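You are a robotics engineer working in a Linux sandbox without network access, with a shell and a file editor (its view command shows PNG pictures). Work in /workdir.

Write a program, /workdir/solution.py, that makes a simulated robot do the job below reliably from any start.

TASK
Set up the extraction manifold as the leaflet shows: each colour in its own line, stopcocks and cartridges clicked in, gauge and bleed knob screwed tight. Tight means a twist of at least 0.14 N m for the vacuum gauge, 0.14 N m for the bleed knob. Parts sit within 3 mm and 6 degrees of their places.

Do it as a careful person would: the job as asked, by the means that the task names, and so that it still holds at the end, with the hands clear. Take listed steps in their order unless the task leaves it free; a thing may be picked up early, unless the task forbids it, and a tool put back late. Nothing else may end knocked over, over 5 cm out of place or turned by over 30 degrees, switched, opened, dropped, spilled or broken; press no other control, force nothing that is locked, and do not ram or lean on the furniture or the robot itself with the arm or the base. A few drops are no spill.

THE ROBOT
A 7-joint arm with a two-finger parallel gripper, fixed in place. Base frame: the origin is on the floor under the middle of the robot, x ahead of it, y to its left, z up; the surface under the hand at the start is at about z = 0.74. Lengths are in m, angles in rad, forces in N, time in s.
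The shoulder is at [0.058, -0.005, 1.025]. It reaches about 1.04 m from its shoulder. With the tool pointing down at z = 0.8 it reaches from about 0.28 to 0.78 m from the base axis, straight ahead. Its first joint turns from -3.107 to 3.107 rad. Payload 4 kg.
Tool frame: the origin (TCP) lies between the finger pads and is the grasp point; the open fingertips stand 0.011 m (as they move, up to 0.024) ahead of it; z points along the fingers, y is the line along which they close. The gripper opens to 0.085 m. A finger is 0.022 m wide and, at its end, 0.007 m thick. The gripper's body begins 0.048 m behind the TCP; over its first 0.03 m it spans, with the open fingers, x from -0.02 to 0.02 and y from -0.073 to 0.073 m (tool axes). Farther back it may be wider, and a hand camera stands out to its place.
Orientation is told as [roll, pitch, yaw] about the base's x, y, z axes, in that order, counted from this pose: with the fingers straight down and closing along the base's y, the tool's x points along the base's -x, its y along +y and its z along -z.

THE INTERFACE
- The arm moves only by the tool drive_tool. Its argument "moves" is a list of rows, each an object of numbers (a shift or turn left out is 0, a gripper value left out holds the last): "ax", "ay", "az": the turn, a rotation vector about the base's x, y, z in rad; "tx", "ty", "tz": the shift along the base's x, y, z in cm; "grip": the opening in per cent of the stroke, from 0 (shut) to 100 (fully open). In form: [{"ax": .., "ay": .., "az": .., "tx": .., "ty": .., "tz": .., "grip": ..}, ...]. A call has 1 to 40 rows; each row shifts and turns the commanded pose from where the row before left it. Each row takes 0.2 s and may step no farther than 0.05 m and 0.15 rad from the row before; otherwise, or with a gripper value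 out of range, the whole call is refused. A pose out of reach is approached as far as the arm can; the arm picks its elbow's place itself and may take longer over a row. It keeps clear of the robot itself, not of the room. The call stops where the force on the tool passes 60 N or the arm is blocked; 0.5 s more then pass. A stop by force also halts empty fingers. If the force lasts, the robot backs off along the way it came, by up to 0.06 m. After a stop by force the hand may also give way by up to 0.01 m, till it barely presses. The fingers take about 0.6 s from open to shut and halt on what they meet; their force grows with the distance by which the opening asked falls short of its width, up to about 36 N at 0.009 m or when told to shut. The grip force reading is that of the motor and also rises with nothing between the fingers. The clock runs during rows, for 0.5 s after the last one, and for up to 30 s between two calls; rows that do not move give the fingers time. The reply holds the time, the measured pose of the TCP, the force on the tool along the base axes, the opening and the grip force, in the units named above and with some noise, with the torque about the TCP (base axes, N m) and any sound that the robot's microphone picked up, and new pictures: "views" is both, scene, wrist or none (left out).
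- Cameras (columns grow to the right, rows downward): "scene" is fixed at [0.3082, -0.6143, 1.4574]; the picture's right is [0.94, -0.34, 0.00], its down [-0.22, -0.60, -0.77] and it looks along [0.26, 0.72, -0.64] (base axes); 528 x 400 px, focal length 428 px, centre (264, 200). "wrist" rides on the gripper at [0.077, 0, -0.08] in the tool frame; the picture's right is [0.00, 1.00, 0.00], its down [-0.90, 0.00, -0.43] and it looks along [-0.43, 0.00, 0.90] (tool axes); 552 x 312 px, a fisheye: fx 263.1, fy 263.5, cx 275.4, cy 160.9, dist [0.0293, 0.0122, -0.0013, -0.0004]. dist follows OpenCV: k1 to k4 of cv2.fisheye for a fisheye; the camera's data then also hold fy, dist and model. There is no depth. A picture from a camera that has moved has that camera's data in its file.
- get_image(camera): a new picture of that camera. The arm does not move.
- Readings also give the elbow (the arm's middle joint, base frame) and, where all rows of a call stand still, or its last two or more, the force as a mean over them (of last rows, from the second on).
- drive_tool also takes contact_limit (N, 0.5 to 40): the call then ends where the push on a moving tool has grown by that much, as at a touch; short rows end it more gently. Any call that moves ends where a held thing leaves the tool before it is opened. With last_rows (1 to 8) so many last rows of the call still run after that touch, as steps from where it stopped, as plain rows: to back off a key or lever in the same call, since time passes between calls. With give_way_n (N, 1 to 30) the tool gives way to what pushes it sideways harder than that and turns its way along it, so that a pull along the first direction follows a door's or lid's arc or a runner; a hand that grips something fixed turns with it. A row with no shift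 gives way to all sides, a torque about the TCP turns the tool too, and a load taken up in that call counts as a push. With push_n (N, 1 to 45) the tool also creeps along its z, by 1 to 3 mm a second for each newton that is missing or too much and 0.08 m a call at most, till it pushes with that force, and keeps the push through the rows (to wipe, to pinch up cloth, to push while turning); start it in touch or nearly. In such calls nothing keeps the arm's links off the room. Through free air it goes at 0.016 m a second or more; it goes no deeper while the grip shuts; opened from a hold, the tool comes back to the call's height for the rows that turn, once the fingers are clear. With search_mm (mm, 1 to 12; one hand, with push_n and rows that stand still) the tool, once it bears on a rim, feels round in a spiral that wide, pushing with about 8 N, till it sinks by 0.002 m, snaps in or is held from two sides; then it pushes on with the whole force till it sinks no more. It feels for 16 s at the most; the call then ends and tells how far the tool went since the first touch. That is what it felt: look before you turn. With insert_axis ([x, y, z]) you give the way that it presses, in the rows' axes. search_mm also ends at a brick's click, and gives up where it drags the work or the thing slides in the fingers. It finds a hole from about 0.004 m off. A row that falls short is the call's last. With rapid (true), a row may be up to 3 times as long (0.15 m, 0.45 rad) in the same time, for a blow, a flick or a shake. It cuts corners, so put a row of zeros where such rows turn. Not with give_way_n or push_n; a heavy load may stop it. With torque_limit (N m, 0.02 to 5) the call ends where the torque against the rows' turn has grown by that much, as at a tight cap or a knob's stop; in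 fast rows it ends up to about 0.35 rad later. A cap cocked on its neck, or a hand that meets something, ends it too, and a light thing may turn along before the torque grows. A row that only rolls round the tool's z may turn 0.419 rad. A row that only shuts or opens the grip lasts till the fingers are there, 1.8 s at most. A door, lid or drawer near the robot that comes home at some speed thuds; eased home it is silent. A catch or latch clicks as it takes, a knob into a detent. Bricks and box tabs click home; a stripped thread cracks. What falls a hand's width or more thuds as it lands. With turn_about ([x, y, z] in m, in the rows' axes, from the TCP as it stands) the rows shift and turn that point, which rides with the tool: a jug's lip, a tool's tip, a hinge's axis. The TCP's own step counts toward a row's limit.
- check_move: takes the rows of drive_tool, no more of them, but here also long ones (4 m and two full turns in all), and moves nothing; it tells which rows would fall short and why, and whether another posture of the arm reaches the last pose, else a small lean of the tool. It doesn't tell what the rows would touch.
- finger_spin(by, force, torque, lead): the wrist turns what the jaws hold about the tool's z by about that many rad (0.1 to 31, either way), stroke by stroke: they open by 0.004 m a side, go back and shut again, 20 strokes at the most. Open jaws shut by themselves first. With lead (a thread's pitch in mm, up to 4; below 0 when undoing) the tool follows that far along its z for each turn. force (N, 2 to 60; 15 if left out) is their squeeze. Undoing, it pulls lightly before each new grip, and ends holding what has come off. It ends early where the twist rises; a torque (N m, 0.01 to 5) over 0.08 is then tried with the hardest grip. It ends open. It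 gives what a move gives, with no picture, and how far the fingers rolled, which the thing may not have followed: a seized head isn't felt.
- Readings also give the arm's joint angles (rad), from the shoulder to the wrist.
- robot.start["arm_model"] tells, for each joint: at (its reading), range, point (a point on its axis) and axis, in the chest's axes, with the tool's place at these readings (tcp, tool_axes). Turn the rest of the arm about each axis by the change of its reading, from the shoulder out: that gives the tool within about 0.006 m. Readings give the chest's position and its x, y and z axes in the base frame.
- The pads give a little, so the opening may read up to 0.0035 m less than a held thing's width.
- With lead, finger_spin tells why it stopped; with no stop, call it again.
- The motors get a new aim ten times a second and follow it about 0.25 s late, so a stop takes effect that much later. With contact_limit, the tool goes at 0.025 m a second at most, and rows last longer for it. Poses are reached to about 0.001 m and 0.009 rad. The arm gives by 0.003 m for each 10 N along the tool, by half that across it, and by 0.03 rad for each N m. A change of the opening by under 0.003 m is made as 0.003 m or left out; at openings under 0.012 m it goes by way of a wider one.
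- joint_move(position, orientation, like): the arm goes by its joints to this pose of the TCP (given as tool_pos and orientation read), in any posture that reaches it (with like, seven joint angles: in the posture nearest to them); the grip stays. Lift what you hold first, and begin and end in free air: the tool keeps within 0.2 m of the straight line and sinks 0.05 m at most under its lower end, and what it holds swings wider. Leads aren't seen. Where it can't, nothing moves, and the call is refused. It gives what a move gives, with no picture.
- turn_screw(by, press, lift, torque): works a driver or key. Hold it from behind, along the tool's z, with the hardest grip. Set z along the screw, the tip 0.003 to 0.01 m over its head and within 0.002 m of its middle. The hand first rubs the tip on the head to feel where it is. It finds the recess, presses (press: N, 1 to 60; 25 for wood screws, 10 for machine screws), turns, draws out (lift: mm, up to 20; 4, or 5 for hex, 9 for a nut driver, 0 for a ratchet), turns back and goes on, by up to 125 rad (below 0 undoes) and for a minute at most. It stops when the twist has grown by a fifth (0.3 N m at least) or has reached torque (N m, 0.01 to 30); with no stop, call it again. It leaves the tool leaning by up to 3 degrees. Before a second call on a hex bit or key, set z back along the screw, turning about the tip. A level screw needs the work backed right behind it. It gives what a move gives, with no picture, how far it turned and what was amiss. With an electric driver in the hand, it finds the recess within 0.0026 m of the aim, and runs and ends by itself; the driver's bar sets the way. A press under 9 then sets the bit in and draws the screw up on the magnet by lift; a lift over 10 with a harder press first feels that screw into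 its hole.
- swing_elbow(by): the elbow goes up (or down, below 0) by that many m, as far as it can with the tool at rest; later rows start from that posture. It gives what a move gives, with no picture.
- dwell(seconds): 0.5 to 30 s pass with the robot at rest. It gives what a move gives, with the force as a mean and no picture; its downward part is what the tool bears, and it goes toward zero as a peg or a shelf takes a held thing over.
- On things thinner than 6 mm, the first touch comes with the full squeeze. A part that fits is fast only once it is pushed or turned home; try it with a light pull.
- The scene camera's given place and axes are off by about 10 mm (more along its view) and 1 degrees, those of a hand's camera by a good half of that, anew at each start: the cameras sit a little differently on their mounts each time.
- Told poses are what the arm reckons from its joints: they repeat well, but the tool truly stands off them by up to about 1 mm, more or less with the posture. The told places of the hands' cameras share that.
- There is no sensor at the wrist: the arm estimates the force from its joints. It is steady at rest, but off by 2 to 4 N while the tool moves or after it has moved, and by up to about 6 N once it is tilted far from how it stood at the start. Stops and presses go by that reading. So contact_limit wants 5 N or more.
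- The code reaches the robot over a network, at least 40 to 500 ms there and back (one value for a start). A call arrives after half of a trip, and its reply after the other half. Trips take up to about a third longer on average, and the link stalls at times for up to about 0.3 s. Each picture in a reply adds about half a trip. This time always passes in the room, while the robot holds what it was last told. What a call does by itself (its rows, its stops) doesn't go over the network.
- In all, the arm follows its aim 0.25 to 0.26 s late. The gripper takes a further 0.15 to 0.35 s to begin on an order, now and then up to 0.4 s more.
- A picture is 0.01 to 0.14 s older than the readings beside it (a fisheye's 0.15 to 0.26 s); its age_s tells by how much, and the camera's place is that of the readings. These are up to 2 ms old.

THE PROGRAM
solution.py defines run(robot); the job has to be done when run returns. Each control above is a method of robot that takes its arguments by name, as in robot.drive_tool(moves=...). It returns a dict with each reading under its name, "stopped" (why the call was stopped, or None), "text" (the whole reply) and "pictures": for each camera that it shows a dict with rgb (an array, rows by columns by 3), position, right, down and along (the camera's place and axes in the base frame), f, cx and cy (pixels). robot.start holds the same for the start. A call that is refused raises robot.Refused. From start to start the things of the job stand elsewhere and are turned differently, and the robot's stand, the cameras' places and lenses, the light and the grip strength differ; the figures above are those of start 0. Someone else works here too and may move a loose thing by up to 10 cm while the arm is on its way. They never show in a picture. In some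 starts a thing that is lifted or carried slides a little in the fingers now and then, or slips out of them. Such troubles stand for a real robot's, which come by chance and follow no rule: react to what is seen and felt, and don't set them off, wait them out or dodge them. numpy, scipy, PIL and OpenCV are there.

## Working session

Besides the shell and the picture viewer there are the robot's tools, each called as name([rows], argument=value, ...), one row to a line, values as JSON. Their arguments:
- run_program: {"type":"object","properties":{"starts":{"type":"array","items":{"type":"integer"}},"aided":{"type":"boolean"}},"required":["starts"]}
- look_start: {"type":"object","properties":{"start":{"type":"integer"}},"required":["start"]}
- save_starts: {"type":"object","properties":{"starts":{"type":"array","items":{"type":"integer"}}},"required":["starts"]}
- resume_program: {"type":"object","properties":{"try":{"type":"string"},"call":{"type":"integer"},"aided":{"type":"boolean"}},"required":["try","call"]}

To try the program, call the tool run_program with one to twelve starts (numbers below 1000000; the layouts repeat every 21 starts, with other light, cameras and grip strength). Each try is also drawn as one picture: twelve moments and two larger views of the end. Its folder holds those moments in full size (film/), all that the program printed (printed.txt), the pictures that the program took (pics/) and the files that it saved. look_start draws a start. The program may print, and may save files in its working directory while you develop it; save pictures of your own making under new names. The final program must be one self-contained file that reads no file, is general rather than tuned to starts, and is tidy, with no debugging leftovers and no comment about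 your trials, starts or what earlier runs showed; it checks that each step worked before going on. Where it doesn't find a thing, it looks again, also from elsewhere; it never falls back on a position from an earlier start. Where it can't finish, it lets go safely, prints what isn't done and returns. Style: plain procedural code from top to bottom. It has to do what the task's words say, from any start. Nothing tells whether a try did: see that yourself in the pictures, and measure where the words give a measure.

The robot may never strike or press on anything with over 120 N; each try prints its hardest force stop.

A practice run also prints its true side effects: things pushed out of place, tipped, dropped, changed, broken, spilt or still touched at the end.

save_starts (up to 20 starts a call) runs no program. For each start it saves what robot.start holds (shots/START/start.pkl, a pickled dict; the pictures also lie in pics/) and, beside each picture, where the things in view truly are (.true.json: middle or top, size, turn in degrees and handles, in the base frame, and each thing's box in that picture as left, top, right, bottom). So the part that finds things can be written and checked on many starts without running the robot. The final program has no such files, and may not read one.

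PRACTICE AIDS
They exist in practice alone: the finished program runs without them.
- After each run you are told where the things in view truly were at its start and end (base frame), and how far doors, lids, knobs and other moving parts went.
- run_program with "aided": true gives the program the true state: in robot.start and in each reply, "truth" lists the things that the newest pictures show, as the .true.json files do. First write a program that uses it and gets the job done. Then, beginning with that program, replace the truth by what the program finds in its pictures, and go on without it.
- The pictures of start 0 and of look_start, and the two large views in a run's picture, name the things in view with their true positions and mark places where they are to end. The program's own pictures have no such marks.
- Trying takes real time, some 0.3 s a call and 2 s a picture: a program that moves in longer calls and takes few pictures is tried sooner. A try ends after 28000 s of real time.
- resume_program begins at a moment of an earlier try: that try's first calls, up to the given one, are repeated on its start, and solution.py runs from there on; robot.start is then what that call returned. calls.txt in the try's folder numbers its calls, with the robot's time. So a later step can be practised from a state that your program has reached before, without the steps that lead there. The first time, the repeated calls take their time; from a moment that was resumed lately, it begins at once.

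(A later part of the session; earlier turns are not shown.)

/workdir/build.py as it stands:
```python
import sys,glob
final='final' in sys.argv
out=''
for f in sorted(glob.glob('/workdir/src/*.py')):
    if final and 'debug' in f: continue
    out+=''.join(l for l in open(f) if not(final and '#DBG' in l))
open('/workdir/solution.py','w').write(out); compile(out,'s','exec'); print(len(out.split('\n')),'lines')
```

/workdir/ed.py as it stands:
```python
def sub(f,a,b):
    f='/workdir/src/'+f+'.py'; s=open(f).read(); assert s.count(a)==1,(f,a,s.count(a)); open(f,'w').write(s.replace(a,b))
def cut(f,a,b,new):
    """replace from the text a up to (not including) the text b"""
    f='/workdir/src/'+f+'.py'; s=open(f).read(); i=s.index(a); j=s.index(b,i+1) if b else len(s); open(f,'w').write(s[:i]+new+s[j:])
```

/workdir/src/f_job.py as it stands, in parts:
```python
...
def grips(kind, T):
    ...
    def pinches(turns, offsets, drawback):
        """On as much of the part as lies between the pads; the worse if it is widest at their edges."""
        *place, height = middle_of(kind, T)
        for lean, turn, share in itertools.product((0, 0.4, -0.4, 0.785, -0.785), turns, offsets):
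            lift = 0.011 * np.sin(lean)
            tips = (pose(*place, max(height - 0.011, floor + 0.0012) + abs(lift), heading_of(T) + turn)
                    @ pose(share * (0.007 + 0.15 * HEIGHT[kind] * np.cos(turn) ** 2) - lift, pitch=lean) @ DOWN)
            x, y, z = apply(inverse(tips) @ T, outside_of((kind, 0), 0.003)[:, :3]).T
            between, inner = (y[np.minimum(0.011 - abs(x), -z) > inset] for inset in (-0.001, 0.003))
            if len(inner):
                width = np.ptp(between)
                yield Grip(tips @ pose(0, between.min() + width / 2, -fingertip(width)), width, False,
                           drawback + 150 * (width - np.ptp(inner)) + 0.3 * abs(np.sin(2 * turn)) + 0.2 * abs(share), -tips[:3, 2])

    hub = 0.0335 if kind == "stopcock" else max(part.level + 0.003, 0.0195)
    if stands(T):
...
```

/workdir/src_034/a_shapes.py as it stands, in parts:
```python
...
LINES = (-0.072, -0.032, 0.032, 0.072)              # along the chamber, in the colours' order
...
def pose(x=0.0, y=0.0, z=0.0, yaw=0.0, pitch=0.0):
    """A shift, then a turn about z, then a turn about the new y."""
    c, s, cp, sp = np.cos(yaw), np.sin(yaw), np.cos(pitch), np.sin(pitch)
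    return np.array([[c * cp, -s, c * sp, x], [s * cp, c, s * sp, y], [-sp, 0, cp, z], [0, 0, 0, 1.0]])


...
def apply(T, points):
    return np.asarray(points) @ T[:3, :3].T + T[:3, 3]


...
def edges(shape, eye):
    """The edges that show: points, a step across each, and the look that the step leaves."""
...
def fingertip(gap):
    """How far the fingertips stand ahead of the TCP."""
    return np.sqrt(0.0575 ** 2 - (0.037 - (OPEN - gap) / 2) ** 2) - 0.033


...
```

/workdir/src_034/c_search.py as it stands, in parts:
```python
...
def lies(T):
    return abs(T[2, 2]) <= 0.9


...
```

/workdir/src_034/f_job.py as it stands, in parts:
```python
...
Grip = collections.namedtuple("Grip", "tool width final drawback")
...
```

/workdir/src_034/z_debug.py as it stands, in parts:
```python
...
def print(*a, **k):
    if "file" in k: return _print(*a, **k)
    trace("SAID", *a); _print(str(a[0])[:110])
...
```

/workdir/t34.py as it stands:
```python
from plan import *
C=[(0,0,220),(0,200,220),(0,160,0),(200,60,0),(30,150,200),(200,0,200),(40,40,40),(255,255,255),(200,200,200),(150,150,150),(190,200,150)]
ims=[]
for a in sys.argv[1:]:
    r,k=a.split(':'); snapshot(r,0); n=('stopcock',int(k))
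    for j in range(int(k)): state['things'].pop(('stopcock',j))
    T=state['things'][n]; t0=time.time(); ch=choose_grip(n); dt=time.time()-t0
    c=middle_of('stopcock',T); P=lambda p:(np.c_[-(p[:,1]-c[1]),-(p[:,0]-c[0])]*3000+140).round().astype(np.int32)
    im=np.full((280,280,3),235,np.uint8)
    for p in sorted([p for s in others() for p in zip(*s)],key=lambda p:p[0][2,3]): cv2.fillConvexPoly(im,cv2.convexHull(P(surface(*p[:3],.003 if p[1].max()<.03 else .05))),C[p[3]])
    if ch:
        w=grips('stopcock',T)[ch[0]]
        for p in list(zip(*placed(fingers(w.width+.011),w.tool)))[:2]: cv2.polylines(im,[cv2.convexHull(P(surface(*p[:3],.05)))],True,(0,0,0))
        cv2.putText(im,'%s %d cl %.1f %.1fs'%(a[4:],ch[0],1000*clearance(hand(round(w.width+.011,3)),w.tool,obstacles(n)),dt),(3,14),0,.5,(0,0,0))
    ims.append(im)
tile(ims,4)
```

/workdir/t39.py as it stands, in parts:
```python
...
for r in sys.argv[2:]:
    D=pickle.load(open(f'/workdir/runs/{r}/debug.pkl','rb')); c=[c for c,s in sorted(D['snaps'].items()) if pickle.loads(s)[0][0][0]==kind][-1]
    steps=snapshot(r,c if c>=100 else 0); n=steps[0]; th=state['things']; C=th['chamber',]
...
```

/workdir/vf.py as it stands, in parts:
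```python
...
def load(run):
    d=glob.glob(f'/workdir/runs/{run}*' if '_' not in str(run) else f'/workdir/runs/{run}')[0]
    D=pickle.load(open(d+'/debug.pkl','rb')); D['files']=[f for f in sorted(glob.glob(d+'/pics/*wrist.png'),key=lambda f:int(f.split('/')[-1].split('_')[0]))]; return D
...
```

```bash
cd /workdir && cat > t40.py <<'E'
# touches per seat attempt
import glob,re,sys
kind=sys.argv[1]
for d in sorted(sum([glob.glob(f'runs/{r}_*') for r in sys.argv[2:]],[])):
    out=[]
    for blk in re.split(r'\] STEP ',open(d+'/log.txt').read())[1:]:
        if blk.startswith(kind): out.append(' '.join(re.findall(r'left (\S+) F',blk)[:8]))
    print(d[5:],' | '.join(out))
E
for k in cup stopcock; do python3 t40.py $k 034; done; python3 t40.py bleed 034 | tr '\n' ';'; echo; python3 t40.py gauge 034 | tr '\n' ';'; echo; python3 t40.py cartr 034;  python3 t40.py tube 034
```

```text
034_start11 -0.1 | -0.1 | 14.4 14.3 0.1 | -0.4
034_start12 -0.0 | -0.6 | -0.8 | -0.1
034_start13 
034_start14 -0.6 | -0.8 | 14.8 14.4 0.5 | -0.4
034_start16 
034_start17 -0.0 | -0.4 | 14.7 14.7 0.4 | -0.6
034_start19 -0.5 | -0.6 | -1.4 | 0.2
034_start2 -1.4 | -0.7 | 13.7 -0.3 -1.1 | -0.7
034_start22 -0.4 | -0.1 | -7.8 -10.5 -8.6 -10.1 -9.3 -9.2 -9.3 -9.3
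034_start3 -0.0 | -0.4 | -0.2 | -0.6
034_start4 -0.7 | -0.2 | -0.3 | 0.1
034_start8 0.7 | -0.4 | -1.1 | -0.1
034_start11 -0.1 | -0.3 | -0.3 | 0.1
034_start12 -0.3 | 0.3 | 0.0 | 0.6
034_start13 -0.3 0.2 | 
034_start14 -0.1 | 0.1 | 0.2 | -0.1
034_start16 -0.2 | -0.1 | 
034_start17 -0.7 | 0.3 | -0.4 | 0.1
034_start19 5.1 -0.3 | -0.4 | 5.3 -0.2 | -0.2
034_start2 -0.9 | -1.2 | -1.0 | -1.0
034_start22 0.5 | -0.6 | -0.4 | -0.5
034_start3 0.5 | -0.2 | 0.4 | 0.5
034_start4 0.0 | -0.1 | 0.4 | 0.0
034_start8 -0.8 | -1.0 | -1.1 | -1.1
034_start11 -0.9;034_start12 -1.1;034_start13 -2.0;034_start14 -1.4;034_start16 -0.7;034_start17 -2.4;034_start19 -2.2;034_start2 -1.8;034_start22 -1.1;034_start3 -1.1;034_start4 -0.9;034_start8 -0.7;
034_start11 -0.2;034_start12 -0.2;034_start13 0.0;034_start14 0.0;034_start16 -0.2;034_start17 -0.2;034_start19 0.9;034_start2 -0.9;034_start22 -0.6;034_start3 1.0;034_start4 0.8;034_start8 -0.5;
034_start11 6.2 | 6.0 | 6.0 | 6.2
034_start12 5.7 | 7.8 | 5.7 | 6.5
034_start13 
034_start14 5.7 | 6.0 | 5.5 | 5.5
034_start16 
034_start17 5.8 | 5.7 | 5.7 | 6.0
034_start19 6.1 | 5.8 | 6.5 | 5.8
034_start2 5.2 | 6.1 | 6.8 | 6.1
034_start22 5.8 | 6.0 | 15.7 16.5 -4.2 | 6.7
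034_start3 6.1 | 5.5 | 6.8 | 5.2
034_start4 6.1 | 6.4 | 6.5 | 5.7
034_start8 5.6 | 6.5 | 6.4 | 5.8
034_start11 -0.4 | -0.6 | -0.2 | 0.2
034_start12 -0.6 | 0.2 | -0.2 | 0.3
034_start13 -0.3 | 0.5 | -0.1 | 0.6
034_start14 -0.8 | -0.3 | -1.0 | -0.4
034_start16 -0.8 | 0.2 | -0.6 | -0.6
034_start17 1.0 | -0.7 | -0.4 | 0.7
034_start19 -1.0 | -0.3 | -1.0 | -0.7
034_start2 -1.0 | 0.4 | -1.0 | -1.1
034_start22 0.4 | -0.1 | 0.3 | 0.7
034_start3 0.2 | 0.3 | -0.7 | -0.6
034_start4 -0.2 | 0.1 | 0.6 | -0.5
034_start8 -1.0 | 1.7 | -0.6 | -0.4
```

```bash
cd /workdir && for s in 11 14 17; do awk '/STEP cup1/,/STEP cup3/' runs/034_start$s/log.txt | grep -E "STEP|grip|grasp|hold|seat|recheck.*lid|sits" | sed -E 's/^\[([0-9]+) [0-9]+s cpu[0-9]+\] +/\1 /' | cut -c1-110 | awk '!/recheck/ || ++n%2==0' | head -22; done
```

```text
793 STEP cup1
798 grip ('cup', 1) (11, False)
805 grasp cup1 gap 0.0283 force 17.100 off [-0.89 -0.26  0.52]
810 hold #216 cup1 0.54 d -0.3,0.3,-0.3 r -0.1,-0.0,0.0 T:0.3,-0.5,-0.6
812 recheck #217 lid 0.83 d 0.0,-0.3,-0.3 r 0.0,-0.0,0.0 T:0.2,-0.3,0.2 -0.4deg
812 hold #218 cup1 0.49 d -0.5,-0.1,-0.4 r -0.1,-0.0,0.0 T:0.4,-0.1,-0.0
814 seat cup1 left -0.1 F [1.7, -0.8, 1.6] touch
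818 sits #220 cup1 0.54 d 0.4,0.1,-1.5 r 0.2,-0.1,-0.0 T:0.8,-0.8,-1.5 tilt1
818 STEP cup2
823 grip ('cup', 2) (9, False)
830 grasp cup2 gap 0.0280 force 16.300 off [ 0.13  0.21 -0.28]
834 recheck #224 lid 0.88 d 0.0,-0.0,0.0 r -0.0,-0.0,-0.0 T:0.2,-0.1,0.5 -0.4deg
834 hold #225 cup2 0.48 d -0.2,-0.4,-0.6 r 0.1,-0.0,-0.0 T:-0.0,-0.8,-0.9
836 hold #227 cup2 0.45 d -0.0,-0.4,-0.2 r 0.2,-0.2,-0.0 T:0.5,-0.8,-0.3
838 seat cup2 left 14.4 F [0.3, -1.3, 0.3] touch
841 recheck #228 lid 0.88 d 0.3,0.3,0.1 r -0.0,-0.0,-0.0 T:0.3,-0.0,0.6 -0.4deg
841 hold #229 cup2 0.49 d 0.0,-0.3,-0.3 r 0.2,-0.2,0.0 T:0.8,0.0,-0.4
843 seat cup2 left 14.3 F [0.9, -0.2, 0.2] touch
846 hold #231 cup2 0.47 d 0.1,-0.3,-0.1 r 0.3,-0.1,0.0 T:0.5,-0.0,-0.3
848 seat cup2 left 0.1 F [2.2, -0.1, 0.2] touch
852 recheck #232 lid 0.90 d 0.3,-0.1,-0.0 r 0.0,-0.0,-0.0 T:0.2,-0.2,0.5 -0.4deg
852 sits #233 cup2 0.54 d 0.3,0.5,-0.7 r 0.1,-0.1,-0.0 T:0.3,-0.0,-0.7 tilt1
850 STEP cup1
855 grip ('cup', 1) (10, False)
862 grasp cup1 gap 0.0289 force 22.000 off [ 0.04 -0.3   0.12]
867 hold #219 cup1 0.52 d 0.2,0.2,-0.9 r -0.1,0.2,-0.0 T:0.3,-0.9,-1.2 tilt1
869 recheck #220 lid 0.77 d -0.0,0.4,0.1 r 0.0,0.0,0.0 T:0.5,0.2,0.6 0.2deg
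869 hold #221 cup1 0.42 d 0.2,0.5,-1.1 r -0.1,0.2,-0.0 T:0.2,-1.0,-1.2 tilt1
871 seat cup1 left -0.8 F [-1.3, 1.1, 3.7] touch
875 sits #223 cup1 0.42 d -0.8,-0.8,-1.7 r -0.1,-0.2,0.0 T:0.2,-0.6,-1.7
875 STEP cup2
880 grip ('cup', 2) (9, False)
887 grasp cup2 gap 0.0283 force 20.500 off [0.17 0.64 0.22]
891 recheck #227 lid 0.86 d -0.4,-0.3,-0.1 r 0.0,-0.0,0.0 T:0.5,-0.3,0.4 0.2deg
891 hold #228 cup2 0.44 d -0.3,-0.5,-0.2 r 0.2,-0.1,0.0 T:0.2,-0.3,-0.9
893 hold #230 cup2 0.45 d 0.2,-0.2,0.8 r 0.1,-0.0,0.0 T:1.0,-0.2,0.1
895 seat cup2 left 14.8 F [0.8, 1.1, 2.4] touch
898 recheck #231 lid 0.87 d 0.1,0.2,-0.2 r 0.0,0.0,0.0 T:0.4,-0.1,0.3 0.2deg
898 hold #232 cup2 0.43 d 0.4,-0.1,0.2 r 0.1,-0.0,-0.0 T:0.5,-0.6,-0.2
900 seat cup2 left 14.4 F [1.1, 1.5, 2.0] touch
903 hold #234 cup2 0.42 d 0.4,0.1,0.5 r 0.0,0.0,-0.0 T:0.6,-0.6,0.7
905 seat cup2 left 0.5 F [0.6, 0.6, 3.0] touch
909 recheck #235 lid 0.89 d 0.3,-0.1,-0.2 r 0.0,0.0,-0.0 T:0.7,-0.2,0.3 0.1deg
909 sits #236 cup2 0.47 d 0.5,-0.9,-1.8 r -0.1,-0.2,0.0 T:-0.1,-0.9,-1.7 tilt1
650 STEP cup1
655 grip ('cup', 1) (12, False)
662 grasp cup1 gap 0.0281 force 19.500 off [-0.09 -0.78  0.02]
667 hold #190 cup1 0.53 d 0.2,-0.3,-0.0 r 0.0,-0.0,0.0 T:-0.3,0.5,0.1
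669 recheck #191 lid 0.80 d 0.2,-0.2,-0.1 r -0.0,0.0,0.0 T:-0.1,0.4,0.4 0.0deg
669 hold #192 cup1 0.55 d 0.5,-0.6,-0.5 r 0.1,-0.1,0.0 T:0.7,0.1,-0.1
671 seat cup1 left -0.4 F [0.4, -0.1, 1.1] touch
675 sits #194 cup1 0.55 d -0.2,0.2,-1.1 r 0.0,-0.2,-0.0 T:-0.0,-0.3,-1.1
675 STEP cup2
682 grip ('cup', 2) (57, False)
691 grasp cup2 gap 0.0289 force 22.900 off [-0.19  0.44 -1.22]
695 recheck #198 lid 0.84 d -0.4,-0.3,0.1 r -0.0,0.0,0.1 T:-0.2,0.3,0.6 0.1deg
695 hold #199 cup2 0.40 d 0.1,-0.2,0.2 r -0.0,-0.4,-0.0 T:-0.0,-0.4,-0.2
697 hold #201 cup2 0.37 d 0.3,-0.1,0.3 r 0.0,-0.5,0.0 T:0.3,-1.0,-0.3
699 seat cup2 left 14.7 F [0.0, -0.7, 1.2] touch
702 recheck #202 lid 0.84 d 0.2,-0.2,0.1 r 0.0,-0.0,0.0 T:0.1,0.1,0.6 0.1deg
702 hold #203 cup2 0.35 d 0.6,-0.6,0.4 r 0.0,-0.4,0.0 T:0.7,-1.5,-0.0
704 seat cup2 left 14.7 F [0.8, -0.8, 2.0] touch
707 hold #205 cup2 0.35 d 0.4,-0.3,0.2 r 0.1,-0.5,-0.0 T:0.5,-0.8,0.3
709 seat cup2 left 0.4 F [-1.5, -0.9, 1.8] touch
715 recheck #206 lid 0.90 d 0.0,0.3,0.0 r 0.0,0.0,-0.0 T:0.2,0.5,0.5 0.1deg
715 sits #207 cup2 0.56 d 0.5,-0.6,-1.0 r 0.1,-0.1,-0.0 T:-0.3,-0.2,-1.0
```

```bash
cd /workdir && for a in "22 355 375" "22 583 600" "8 492 510" "13 120 140" "2 765 800"; do set -- $a; echo "== $1"; python3 lg.py 034_start$1 $2 $3 | cut -c1-135; done
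```

```text
== 22
359 confirm #110 stopcock0 0.84 d -0.1,-0.6,0.0 r -5.7,5.4,-1.0 T:0.6,-0.4,-0.3 -0.4deg tilt90
359 confirm #111 stopcock0 0.80 d 0.1,0.4,-0.1 r 0.4,-0.8,0.1 T:0.8,0.0,-0.2 -0.3deg tilt90
359 grip ('stopcock', 0) (61, True)
364 recheck #112 stopcock0 0.63 d 0.0,-0.0,-0.0 r 0.0,-0.0,0.0 T:0.8,0.0,-0.3 -0.3deg tilt90
369 grasp stopcock0 gap 0.0071 force 0.000 off [-0.05 -0.5  -0.49]
369 TROUBLE ('stopcock', 0) the fingers missed it
== 22
585 confirm #152 stopcock3 0.79 d -0.2,-0.4,-0.1 r -1.6,0.2,0.2 T:none
585 confirm #153 stopcock3 0.83 d -0.2,0.5,-0.0 r 0.1,0.1,-0.0 T:none
585 grip ('stopcock', 3) (94, True)
590 recheck #154 stopcock3 0.76 d -0.1,0.1,-0.3 r 0.0,-0.0,0.0 T:none
595 grasp stopcock3 gap 0.0071 force 0.100 off [-0.93 -0.29 -0.05]
595 TROUBLE ('stopcock', 3) the fingers missed it
== 8
493 confirm #134 stopcock2 0.81 d -0.8,0.6,-0.0 r 1.2,-1.8,-2.6 T:-0.0,-0.9,-0.4 0.4deg tilt90
493 confirm #135 stopcock2 0.79 d -0.1,-0.2,-0.1 r -0.4,1.5,-0.1 T:-0.1,-1.0,-0.3 0.3deg tilt90
493 grip ('stopcock', 2) (114, True)
498 recheck #136 stopcock2 0.64 d 0.3,-0.1,-0.4 r 0.0,0.0,0.0 T:0.2,-1.2,-0.6 0.3deg tilt90
503 grasp stopcock2 gap 0.0064 force 0.000 off [ 0.44 -0.03 -0.45]
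503 TROUBLE ('stopcock', 2) the fingers missed it
== 13
123 confirm #44 chamber 0.69 d -0.0,0.4,0.0 r 0.0,0.0,0.1 T:1.4,0.6,0.0 0.3deg
123 confirm #45 chamber 0.79 d 0.2,-0.4,0.0 r 0.0,0.0,-0.1 T:1.5,0.2,0.0 0.2deg
127 confirm #46 carrier 0.92 d -0.3,-0.0,0.0 r 0.0,0.0,0.1 T:0.2,-0.3,0.0 0.3deg
127 confirm #47 carrier 0.94 d 0.3,0.2,0.0 r 0.0,0.0,-0.0 T:0.5,-0.1,0.0 0.2deg
127 grip ('carrier',) (15, False)
130 recheck #48 carrier 0.90 d -0.0,0.1,-0.8 r 0.0,0.0,0.0 T:0.5,0.0,-0.8 0.3deg
134 grasp carrier gap 0.0000 force 28.600 off [ 0.1 -0.6 -0.9]
134 TROUBLE ('carrier',) the fingers missed it
== 2
767 recheck #212 lid 0.76 d -0.0,-0.2,0.1 r 0.0,0.0,-0.1 T:0.8,-0.8,0.6 0.1deg
767 hold #213 cup2 0.55 d 1.0,-0.0,0.1 r 0.2,-0.8,-0.0 T:0.8,0.2,-1.2 tilt1
769 recheck #214 lid 0.73 d 0.1,-0.0,0.2 r 0.0,0.0,-0.1 T:0.9,-0.8,0.7 0.0deg
769 hold #215 cup2 0.55 d 0.9,0.2,0.3 r 0.5,-0.7,0.0 T:0.5,0.8,-0.6 tilt1
771 seat cup2 left 13.7 F [0.2, -1.0, 2.5] touch
774 recheck #216 lid 0.74 d 0.0,0.2,0.1 r -0.0,0.0,-0.1 T:0.9,-0.6,0.6 -0.0deg
774 hold #217 cup2 0.50 d 0.9,-0.1,0.2 r 0.2,-0.6,0.0 T:0.6,0.3,-0.5 tilt1
776 seat cup2 left -0.3 F [0.3, 1.3, 2.3] touch
782 recheck #218 lid 0.77 d -0.0,-0.3,0.1 r 0.0,0.0,0.1 T:0.9,-1.0,0.6 0.1deg
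782 sits #219 cup2 0.35 d -0.1,-3.4,-2.3 r 0.0,-0.1,0.0 T:0.3,-1.3,-2.3 tilt2
784 recheck #220 lid 0.84 d -0.3,-0.1,0.2 r -0.0,-0.0,0.0 T:0.6,-1.1,0.7 0.1deg
784 sits #221 cup2 0.50 d 0.7,-2.5,-1.5 r 0.2,-0.1,0.0 T:0.9,-0.6,-1.5 tilt2
786 recheck #222 lid 0.77 d -0.4,0.1,0.0 r 0.0,-0.0,-0.1 T:0.3,-1.0,0.5 0.1deg
786 sits #223 cup2 0.25 d 0.2,-1.9,-0.5 r 0.2,0.2,0.0 T:0.1,0.0,-0.5 tilt2
786 TROUBLE ('cup', 2) it doesn't sit in its place
792 confirm #224 cup2 0.52 d 1.4,-0.1,-0.4 r 1.5,-0.3,0.0 T:1.5,-0.2,-0.6 tilt2
```

```bash
cd /workdir && for a in "22 370 412" "22 596 640" "8 504 540"; do set -- $a; echo "== $1"; python3 lg.py 034_start$1 $2 $3 | cut -c1-135 | head -9; done; grep -h -A2 "grip ('stopcock'" runs/034_*/log.txt | grep -E "True|grasp" | grep -A1 True | sed -E 's/^\[[^]]*\] +//' | grep -v "^--" | paste - - | cut -c1-90
```

```text
== 22
377 confirm #113 stopcock0 0.00 d 0.0,-0.0,0.0 r -0.0,0.0,-0.0 T:none
384 seek #114 stopcock0 0.90 d 13.1,-32.0,-0.0 r 3.9,-7.9,-40.1 at 0.658 -0.051 0.747 -83 lying T:1.3,0.6,0.3 -0.6deg tilt90
391 confirm #115 stopcock0 0.79 d -0.2,-0.6,0.0 r 0.6,-4.7,1.2 T:1.5,0.2,0.6 0.6deg tilt90
391 confirm #116 stopcock0 0.78 d -0.1,-0.1,0.0 r 0.2,-0.5,-0.3 T:1.3,0.1,0.6 0.3deg tilt90
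391 grip ('stopcock', 0) (0, False)
396 recheck #117 stopcock0 0.73 d 0.2,0.2,-0.2 r -0.0,-0.0,-0.0 T:1.5,0.3,0.4 0.3deg tilt90
400 grasp stopcock0 gap 0.0112 force 36.100 off [-0.33 -0.1  -0.81]
404 recheck #118 lid 0.64 d 0.5,-0.7,-0.3 r -0.0,-0.0,0.0 T:1.7,-0.4,0.2 -0.2deg
404 hold #119 stopcock0 0.67 d -0.7,0.7,-0.5 r 0.6,0.9,-1.6 T:-0.2,-0.2,-0.0 13.2deg tilt2
== 22
605 confirm #155 stopcock3 0.16 d -19.2,-6.1,28.5 r -83.1,-61.3,-80.6 T:none
612 seek #156 stopcock3 0.91 d -23.4,-10.0,-1.2 r 85.2,11.6,3.6 at 0.517 0.006 0.745 -168 lying T:none
619 confirm #157 stopcock3 0.62 d -1.0,-1.3,-2.5 r 164.1,28.1,-29.3 T:none
619 confirm #158 stopcock3 0.74 d 1.0,1.1,4.4 r -13.9,-17.0,5.7 T:none
619 grip ('stopcock', 3) (2, True)
624 recheck #159 stopcock3 0.61 d 0.1,0.2,-0.1 r -0.0,0.0,-0.0 T:none
628 grasp stopcock3 gap 0.0112 force 21.200 off [-0.37  0.22 -0.7 ]
== 8
513 confirm #137 stopcock2 0.03 d -8.6,9.1,28.3 r -92.5,-9.3,-36.6 T:none
520 seek #138 stopcock2 0.86 d 23.6,59.9,0.5 r -7.5,-4.0,147.4 at 0.709 -0.062 0.747 -93 lying T:-0.4,-1.6,0.1 -1.1deg tilt90
527 confirm #139 stopcock2 0.83 d 0.2,0.7,-0.3 r -0.6,7.5,0.3 T:-0.3,-0.9,-0.4 -0.9deg tilt90
527 confirm #140 stopcock2 0.84 d -0.1,-0.2,-0.0 r -0.1,-0.0,0.2 T:-0.3,-1.1,-0.4 -0.7deg tilt90
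527 grip ('stopcock', 2) (0, False)
532 recheck #141 stopcock2 0.73 d -0.3,0.4,-0.1 r -0.0,-0.0,0.0 T:-0.6,-0.7,-0.4 -0.7deg tilt90
536 grasp stopcock2 gap 0.0115 force 35.800 off [-0.87 -0.04 -0.91]
540 recheck #142 lid 0.73 d -0.7,0.4,-0.7 r -0.0,0.0,-0.0 T:-0.2,-0.8,-0.2 -0.6deg
540 hold #143 stopcock2 0.62 d -1.0,-0.6,-1.0 r -1.0,-0.4,1.8 T:-0.2,-1.7,-1.4 -3.5deg tilt3
grip ('stopcock', 0) (46, True)	grasp stopcock0 gap 0.0353 force 17.200 off [-0.27  0.21  
grip ('stopcock', 1) (2, True)	grasp stopcock1 gap 0.0109 force 15.600 off [-0.17  0.6  -1
grip ('stopcock', 3) (15, True)	grasp stopcock3 gap 0.0178 force 19.500 off [0.6  0.79 2.2
grip ('stopcock', 1) (39, True)	grasp stopcock1 gap 0.0356 force 19.700 off [-0.31  0.15 -
grip ('stopcock', 2) (3, True)	grasp stopcock2 gap 0.0112 force 22.400 off [ 0.04  0.56 -0
grip ('stopcock', 3) (26, True)	grasp stopcock3 gap 0.0191 force 36.300 off [ 0.72 -0.25  
grip ('stopcock', 2) (49, True)	grasp stopcock2 gap 0.0357 force 19.700 off [ 0.25  0.01 -
grip ('stopcock', 0) (10, True)	grasp stopcock0 gap 0.0207 force 21.500 off [ 0.3  -0.04 -
grip ('stopcock', 0) (45, True)	grasp stopcock0 gap 0.0354 force 20.700 off [-0.45 -0.43 -
grip ('stopcock', 0) (3, True)	grasp stopcock0 gap 0.0112 force 19.800 off [1.  0.2 0. ]
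grip ('stopcock', 1) (110, True)	grasp stopcock1 gap 0.0357 force 19.400 off [ 0.06 -0.18 
grip ('stopcock', 0) (48, True)	grasp stopcock0 gap 0.0352 force 21.800 off [ 0.08  0.09 -
grip ('stopcock', 1) (2, True)	grasp stopcock1 gap 0.0112 force 17.700 off [-0.37 -0.1  -0
grip ('stopcock', 2) (3, True)	grasp stopcock2 gap 0.0112 force 17.000 off [-0.15  0.2   0
grip ('stopcock', 3) (2, True)	grasp stopcock3 gap 0.0112 force 17.400 off [ 0.38 -0.15  0
grip ('stopcock', 1) (3, True)	grasp stopcock1 gap 0.0112 force 16.500 off [ 0.1  -0.17  0
grip ('stopcock', 2) (3, True)	grasp stopcock2 gap 0.0112 force 16.400 off [ 0.81 -0.07  0
grip ('stopcock', 2) (7, True)	grasp stopcock2 gap 0.0207 force 18.500 off [-0.1  -0.18  0
grip ('stopcock', 1) (9, True)	grasp stopcock1 gap 0.0180 force 16.900 off [ 0.81 -0.59  2
grip ('stopcock', 2) (4, True)	grasp stopcock2 gap 0.0180 force 17.100 off [ 0.07 -1.25  2
grip ('stopcock', 0) (4, True)	grasp stopcock0 gap 0.0179 force 20.000 off [ 0.43 -0.57  1
grip ('stopcock', 2) (16, True)	grasp stopcock2 gap 0.0208 force 20.400 off [-0.52  0.08 -
grip ('stopcock', 0) (61, True)	grasp stopcock0 gap 0.0071 force 0.000 off [-0.05 -0.5  -0
grip ('stopcock', 1) (95, True)	grasp stopcock1 gap 0.0248 force 35.700 off [-0.3  -0.03  
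grip ('stopcock', 2) (2, True)	grasp stopcock2 gap 0.0112 force 19.200 off [ 0.19 -0.28  0
grip ('stopcock', 3) (94, True)	grasp stopcock3 gap 0.0071 force 0.100 off [-0.93 -0.29 -0
grip ('stopcock', 3) (2, True)	grasp stopcock3 gap 0.0112 force 21.200 off [-0.37  0.22 -0
grip ('stopcock', 2) (50, True)	grasp stopcock2 gap 0.0351 force 18.200 off [-0.34 -0.96 -
grip ('stopcock', 0) (2, True)	grasp stopcock0 gap 0.0113 force 16.100 off [-0.71 -0.52 -0
grip ('stopcock', 1) (3, True)	grasp stopcock1 gap 0.0113 force 15.800 off [-0.22 -0.3   0
grip ('stopcock', 3) (2, True)	grasp stopcock3 gap 0.0113 force 16.400 off [-0.27 -0.15 -0
grip ('stopcock', 0) (3, True)	grasp stopcock0 gap 0.0112 force 19.200 off [-0.38  0.24 -0
grip ('stopcock', 1) (102, True)	grasp stopcock1 gap 0.0355 force 16.600 off [-0.82  0.15 
grip ('stopcock', 2) (114, True)	grasp stopcock2 gap 0.0064 force 0.000 off [ 0.44 -0.03 -
```

```bash
cd /workdir && cat > t41.py <<'E'
# end offsets of the parts from their places, by the truth in the last pictures
from dev import *
for d in sorted(sum([glob.glob(f'runs/{r}_*') for r in sys.argv[1:]],[])):
    D=pickle.load(open(d+'/debug.pkl','rb')); fs=[f for f in D['fits'] if f['tag']=='sits' and f['name'][0]=='cup'][-4:]
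    if len(fs)<4: continue
    tr={t['name']+str(np.round(t['centre'][:2],2) if 'cup' in t['name'] and 0 else ''):t for f in fs for t in f['truth']}
    if d.endswith(sys.argv[-1]): print(list(tr))
    lid=[t for n,t in tr.items() if 'lid' in n][0]; L=pose(*lid['centre'][:2],0,np.radians(lid['yaw'])); out=[]
    for n,t in tr.items():
        if any(k in n for k in('cup','cartr','stopc')):
            p=apply(inverse(L),t['centre']); x=min(LINES,key=lambda x:abs(x-p[0]))
            out.append((n.split()[-1][:4] if 0 else [k for k in('cup','cartr','stopc') if k in n][0][:3]+str(LINES.index(x)),'%.1f,%.1f'%(1000*(p[0]-x),1000*(p[1]+.0035*('stopc' in n))),t['tilt']))
    print(d[5:],' '.join('%s:%s/%d'%o for o in sorted(out)))
E
python3 t41.py 034 030
```

```text
030_start10 car1:-0.0,-0.7/1 cup2:-1.0,0.6/1 sto2:0.2,0.2/0
030_start15 car1:-0.2,-0.6/0 cup3:-0.6,0.5/1 sto2:-0.2,0.2/0
030_start5 car1:-0.1,-0.8/0 cup1:-0.1,-0.8/0 sto2:0.5,-0.7/0
030_start7 car1:-0.0,0.9/0 cup0:0.4,0.8/0 sto2:0.4,0.4/0
030_start9 car1:-0.1,0.2/1 cup3:0.2,1.0/0 sto2:0.8,0.2/0
034_start11 car1:0.1,-0.1/1 cup1:0.1,-0.1/1 sto2:0.2,-0.6/0
034_start12 car1:-1.0,0.7/0 cup2:0.1,1.3/1 sto2:-0.1,-0.2/0
034_start14 car1:-0.0,-0.3/0 cup3:0.3,0.7/0 sto2:-0.2,0.6/0
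034_start17 car1:0.0,0.0/0 cup0:-1.0,1.0/1 sto2:0.0,0.5/0
034_start19 car1:-0.0,0.4/0 cup1:-0.0,0.4/0 sto2:0.1,-0.9/0
034_start2 car1:0.0,-0.6/0 cup3:1.0,-0.7/0 sto2:0.1,0.1/0
034_start3 car1:-0.0,-0.1/0 cup2:-1.0,0.1/1 sto2:0.1,0.6/0
034_start4 car1:-0.4,0.1/0 cup3:-0.2,-0.2/0 sto2:-0.2,-0.5/0
034_start8 car1:-0.0,-0.1/0 cup3:1.0,0.5/0 sto2:0.1,0.6/0
```

```bash
cd /workdir && sed -i "s/tr={t\['name'\]+str(np.round(t\['centre'\]\[:2\],2) if 'cup' in t\['name'\] and 0 else ''):t/tr={t['name']+str(np.round(t['centre'],3)):t/" t41.py && sed -i "s/for o in sorted(out)))/for o in sorted(dict((o[0],o) for o in out).values()) if o[0][:3]!='sto'))/" t41.py && python3 t41.py 034 030; python3 - <<'E'
import pickle
D=pickle.load(open('/workdir/runs/034_start2/debug.pkl','rb'))
for t in D['fits'][-1]['truth']: print({k:v for k,v in t.items() if k not in('box','size')})
E
```

```text
030_start10 car0:-0.1,0.2/1 car1:-0.0,-0.7/1 cup0:-1.1,0.2/1 cup1:-1.0,-0.7/1 cup2:-1.0,0.6/1 cup3:-0.8,-1.3/0
030_start15 car0:-0.4,-0.4/0 car1:-0.2,-0.6/0 cup0:-1.4,-0.3/0 cup1:-0.2,-0.6/0 cup2:-0.9,-0.3/0 cup3:-0.6,0.5/1
030_start5 car0:0.7,-0.2/0 car1:-0.1,-0.8/0 cup0:0.8,-1.2/0 cup1:-0.1,-0.8/0 cup2:1.1,-0.1/1 cup3:0.4,-1.7/1
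030_start7 car0:0.4,0.8/0 car1:-0.0,0.9/0 cup0:0.4,0.8/0 cup1:-0.0,0.9/0 cup2:0.3,0.1/0 cup3:-0.2,0.2/0
030_start9 car0:-0.1,1.0/1 car1:-0.1,0.2/1 cup0:-0.1,1.0/1 cup1:-0.1,0.2/1 cup2:-0.9,0.8/1 cup3:0.2,1.0/0
034_start11 car0:-0.3,0.6/0 car1:0.1,-0.1/1 cup0:-0.3,0.6/0 cup1:0.1,-0.1/1 cup2:-0.1,0.1/1 cup3:0.3,-0.6/1
034_start12 car0:-1.1,0.8/1 car1:-1.0,0.7/0 cup0:-1.0,1.8/1 cup1:-1.0,1.7/0 cup2:0.1,1.3/1 cup3:0.1,0.2/0
034_start14 car0:-0.5,0.2/1 car1:-0.0,-0.3/0 cup0:0.4,0.5/1 cup1:-0.0,-0.3/0 cup2:-0.2,1.3/1 cup3:0.3,0.7/0
034_start17 car0:-1.0,0.0/1 car1:0.0,0.0/0 cup0:-1.0,1.0/1 cup1:-1.0,0.0/0 cup2:0.0,1.0/0 cup3:1.0,1.0/2
034_start19 car0:-0.0,-0.3/0 car1:-0.0,0.4/0 cup0:-0.0,-0.3/0 cup1:-0.0,0.4/0 cup2:-0.0,0.6/1 cup3:1.0,-0.7/1
034_start2 car0:0.0,-1.3/0 car1:0.0,-0.6/0 cup0:-0.0,-0.3/0 cup1:0.0,-0.6/0 cup2:1.0,0.6/0 cup3:1.0,-0.7/0
034_start3 car0:-0.0,-0.5/0 car1:-0.0,-0.1/0 cup0:-0.1,0.5/0 cup1:-0.1,0.9/0 cup2:-1.0,0.1/1 cup3:0.0,0.5/1
034_start4 car0:0.2,0.2/1 car1:-0.4,0.1/0 cup0:-1.0,-0.6/1 cup1:0.6,-0.1/0 cup2:-0.6,0.1/1 cup3:-0.2,-0.2/0
034_start8 car0:0.9,0.5/0 car1:-0.0,-0.1/0 cup0:-0.0,-0.5/0 cup1:1.0,-0.1/0 cup2:-0.0,1.1/1 cup3:1.0,0.5/0
{'name': 'glass vacuum chamber', 'centre': [0.637, 0.106, 0.794], 'yaw': -91.0, 'tilt': 0, 'foot_top_z': [0.74, 0.848]}
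{'name': 'tube carrier', 'centre': [0.628, 0.137, 0.794], 'yaw': -91.0, 'tilt': 0, 'foot_top_z': [0.751, 0.837]}
{'name': 'chamber lid', 'centre': [0.629, 0.137, 0.861], 'yaw': -91.0, 'tilt': 0, 'foot_top_z': [0.841, 0.882]}
{'name': 'collection tube', 'centre': [0.63, 0.209, 0.797], 'yaw': -61.0, 'tilt': 0, 'foot_top_z': [0.757, 0.837]}
{'name': 'sample cup', 'centre': [0.629, 0.169, 0.969], 'yaw': -152.0, 'tilt': 0, 'foot_top_z': [0.945, 0.993]}
{'name': 'collection tube', 'centre': [0.629, 0.168, 0.797], 'yaw': -61.0, 'tilt': 0, 'foot_top_z': [0.757, 0.837]}
{'name': 'sample cup', 'centre': [0.629, 0.104, 0.969], 'yaw': -19.0, 'tilt': 0, 'foot_top_z': [0.945, 0.993]}
{'name': 'collection tube', 'centre': [0.627, 0.104, 0.797], 'yaw': -46.0, 'tilt': 0, 'foot_top_z': [0.757, 0.837]}
{'name': 'sample cup', 'centre': [0.63, 0.209, 0.969], 'yaw': 45.0, 'tilt': 0, 'foot_top_z': [0.945, 0.993]}
{'name': 'collection tube', 'centre': [0.627, 0.064, 0.797], 'yaw': -46.0, 'tilt': 0, 'foot_top_z': [0.757, 0.837]}
{'name': 'sample cup', 'centre': [0.627, 0.064, 0.969], 'yaw': 9.0, 'tilt': 0, 'foot_top_z': [0.945, 0.993]}
{'name': 'stopcock', 'centre': [0.626, 0.209, 0.879], 'yaw': -92.0, 'tilt': 0, 'foot_top_z': [0.862, 0.897]}
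{'name': 'sorbent cartridge', 'centre': [0.629, 0.209, 0.924], 'yaw': -136.0, 'tilt': 0, 'foot_top_z': [0.889, 0.959]}
{'name': 'stopcock', 'centre': [0.625, 0.169, 0.879], 'yaw': -90.0, 'tilt': 0, 'foot_top_z': [0.862, 0.897]}
{'name': 'sorbent cartridge', 'centre': [0.629, 0.169, 0.924], 'yaw': -74.0, 'tilt': 0, 'foot_top_z': [0.889, 0.959]}
{'name': 'stopcock', 'centre': [0.625, 0.105, 0.879], 'yaw': -91.0, 'tilt': 0, 'foot_top_z': [0.862, 0.897]}
```

```bash
cd /workdir && cat > e1.py <<'E'
from ed import *
sub('f_job','''                width = np.ptp(between)
                yield Grip(tips @ pose(0, between.min() + width / 2, -fingertip(width)), width, False,
                           drawback + 150 * (width - np.ptp(inner)) + 0.3 * abs(np.sin(2 * turn)) + 0.2 * abs(share), -tips[:3, 2])
''','''                width = np.ptp(between)
                unsteady = 150 * (width - np.ptp(inner)) + 2.5 * np.sin(2 * turn) ** 4 * lies(T) + 0.2 * abs(share)
                tool = tips @ pose(0, between.min() + width / 2, -fingertip(width))
                yield Grip(tool, width, False, drawback + unsteady, -tool[:3, 2])
''')
sub('f_job','"""On as much of the part as lies between the pads; the worse if it is widest at their edges."""','"""On as much of the part as lies between the pads; the worse if it is askew or widest at their edges."""')
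E
python3 e1.py; python3 build.py; cat t30.py; time python3 t30.py 034_start22 034_start13 034_start11 034_start8 2>&1 | tail -40
```

```text
1849 lines
from plan import *
ims=[]
def take(name):
    way=grips(name[0],state["things"][name])[choose_grip(name)[0]]; state.update(hold=inverse(way.tool)@state["things"][name],origin=state["things"][name],rest=state["things"][name],gap=way.width,held=name)
def put_down(T): state["things"][state["held"]]=T; state["held"]=None
import plan; plan.take=take; plan.put_down=put_down
for r in sys.argv[1:]:
    snapshot(r); T=state['things']['chamber',]; t0=time.time(); w=workable(T,[],0)
    print(r,'beyond %.3f'%beyond_reach(T),w,'%.1f'%(time.time()-t0))
    if not w:
        for k in range(4):
            p=slide_path([]); print('  path',p and len(p),time.time()-t0)
            if p: break
            p=slide_path(movable_parts()); print('  path2',p and len(p),time.time()-t0)
            if p is None: break
            make_way(p)
        if p: ims.append(draw([(placed(shape_of('chamber'),p[-1]),(0,0,255))],r)); print(len(p)>1 and len(wall_grip(p)[1]))
tile(ims,2)
   trouble ('stopcock', 0) 1.05 0
034_start22 beyond -0.031 False 0.8
  path 2 1.386770486831665
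2
   trouble ('stopcock', 1) inf 0.5
034_start13 beyond -0.095 False 1.6
  path None 12.361738443374634
  path2 1 13.76364517211914
make way ('stopcock', 3) 1 [0.5801 0.1603] -1.57
Traceback (most recent call last):
  File "/workdir/t30.py", line 16, in <module>
    make_way(p)
    ~~~~~~~~^^^
  File "f_job", line 560, in make_way
  File "/workdir/t30.py", line 4, in take
    way=grips(name[0],state["things"][name])[choose_grip(name)[0]]; state.update(hold=inverse(way.tool)@state["things"][name],origin=state["things"][name],rest=state["things"][name],gap=way.width,held=name)
        ~~~~~~~~~~~~~~~~~~~~~~~~~~~~~~~~~~~~^^^^^^^^^^^^^^^^^^^^^^
TypeError: 'generator' object is not subscriptable
real	0m17.024s
user	0m17.104s
sys	0m0.061s
```

```bash
cd /workdir && grep -E "\] slide|make way|  trouble" runs/034_start13/log.txt | cut -c1-150; sed -i 's/way=grips(name\[0\],state\["things"\]\[name\])\[choose_grip(name)\[0\]\]/way=choose_grip(name)[0]/' t30.py plan.py; sed -i 's/w=grips(.stopcock.,T)\[ch\[0\]\]/w=ch[0]/; s/a\[4:\],ch\[0\],/a[4:],ch[1],/' t34.py;  time python3 t30.py 034_start13 034_start11 034_start8 034_start2 034_start4 034_start3 034_start12 034_start14 034_start16 2>&1 | tail -60
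```

```text
[56 204s cpu46]    trouble ('tube', 2) 0 0
[56 204s cpu46]    trouble ('lid',) 0 0
[56 204s cpu46]    trouble ('stopcock', 1) inf 0.400
[56 204s cpu52] make way ('lid',) 2 [0.56 0.16] -1.571
[77 276s cpu55]    trouble ('tube', 2) 0 0
[77 276s cpu56]    trouble ('stopcock', 1) inf 0.400
[77 276s cpu66] make way ('stopcock', 2) 2 [0.56 0.16] -1.571
[105 374s cpu70]    trouble ('tube', 2) 0 0
[105 374s cpu71]    trouble ('stopcock', 1) inf 0.400
[105 374s cpu73] slide 2 [0.58 0.16] -1.572 [0.56 0.18] -1.572 [ 0.02 -0.04  0.11]
[119 414s cpu73]    trouble ('tube', 0) 0 0
[119 414s cpu73]    trouble ('tube', 2) 0 0
[119 414s cpu73]    trouble ('lid',) 0 0
[119 414s cpu73]    trouble ('gauge',) 0 0
[119 414s cpu73]    trouble ('stopcock', 1) 0.850 0.400
[119 414s cpu73]    trouble ('stopcock', 3) 0.014 0
[119 414s cpu73]    trouble ('cartridge', 0) 0 0
[119 414s cpu73]    trouble ('cup', 1) 0 0
[119 414s cpu73]    trouble ('cup', 2) 0 0
   trouble ('stopcock', 1) inf 0.5
034_start13 beyond -0.095 False 1.7
  path None 12.344157218933105
  path2 1 13.735166311264038
make way ('stopcock', 3) 1 [0.5801 0.1603] -1.57
  path 2 18.867480993270874
2
   trouble ('stopcock', 0) 0.91 0
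034_start11 beyond -0.111 False 0.7
  path None 4.128901481628418
  path2 3 23.523789167404175
make way ('stopcock', 0) 3 [0.5407 0.1104] -1.69
  path 3 36.60279154777527
3
   trouble ('stopcock', 2) 1.15 0
034_start8 beyond -0.054 False 0.8
  path 4 17.97315526008606
4
034_start2 beyond -0.056 True 0.8
034_start4 beyond -0.042 True 0.2
034_start3 beyond 0.024 True 0.2
034_start12 beyond -0.132 True 1.5
   trouble ('stopcock', 1) inf 0
034_start14 beyond -0.084 False 1.7
  path None 9.916718244552612
  path2 4 26.371121644973755
make way ('lid',) 4 [0.5601 0.0287] -1.84
  path 7 47.75290584564209
7
034_start16 beyond -0.113 True 0.4
real	2m5.525s
user	2m4.937s
sys	0m0.046s
```

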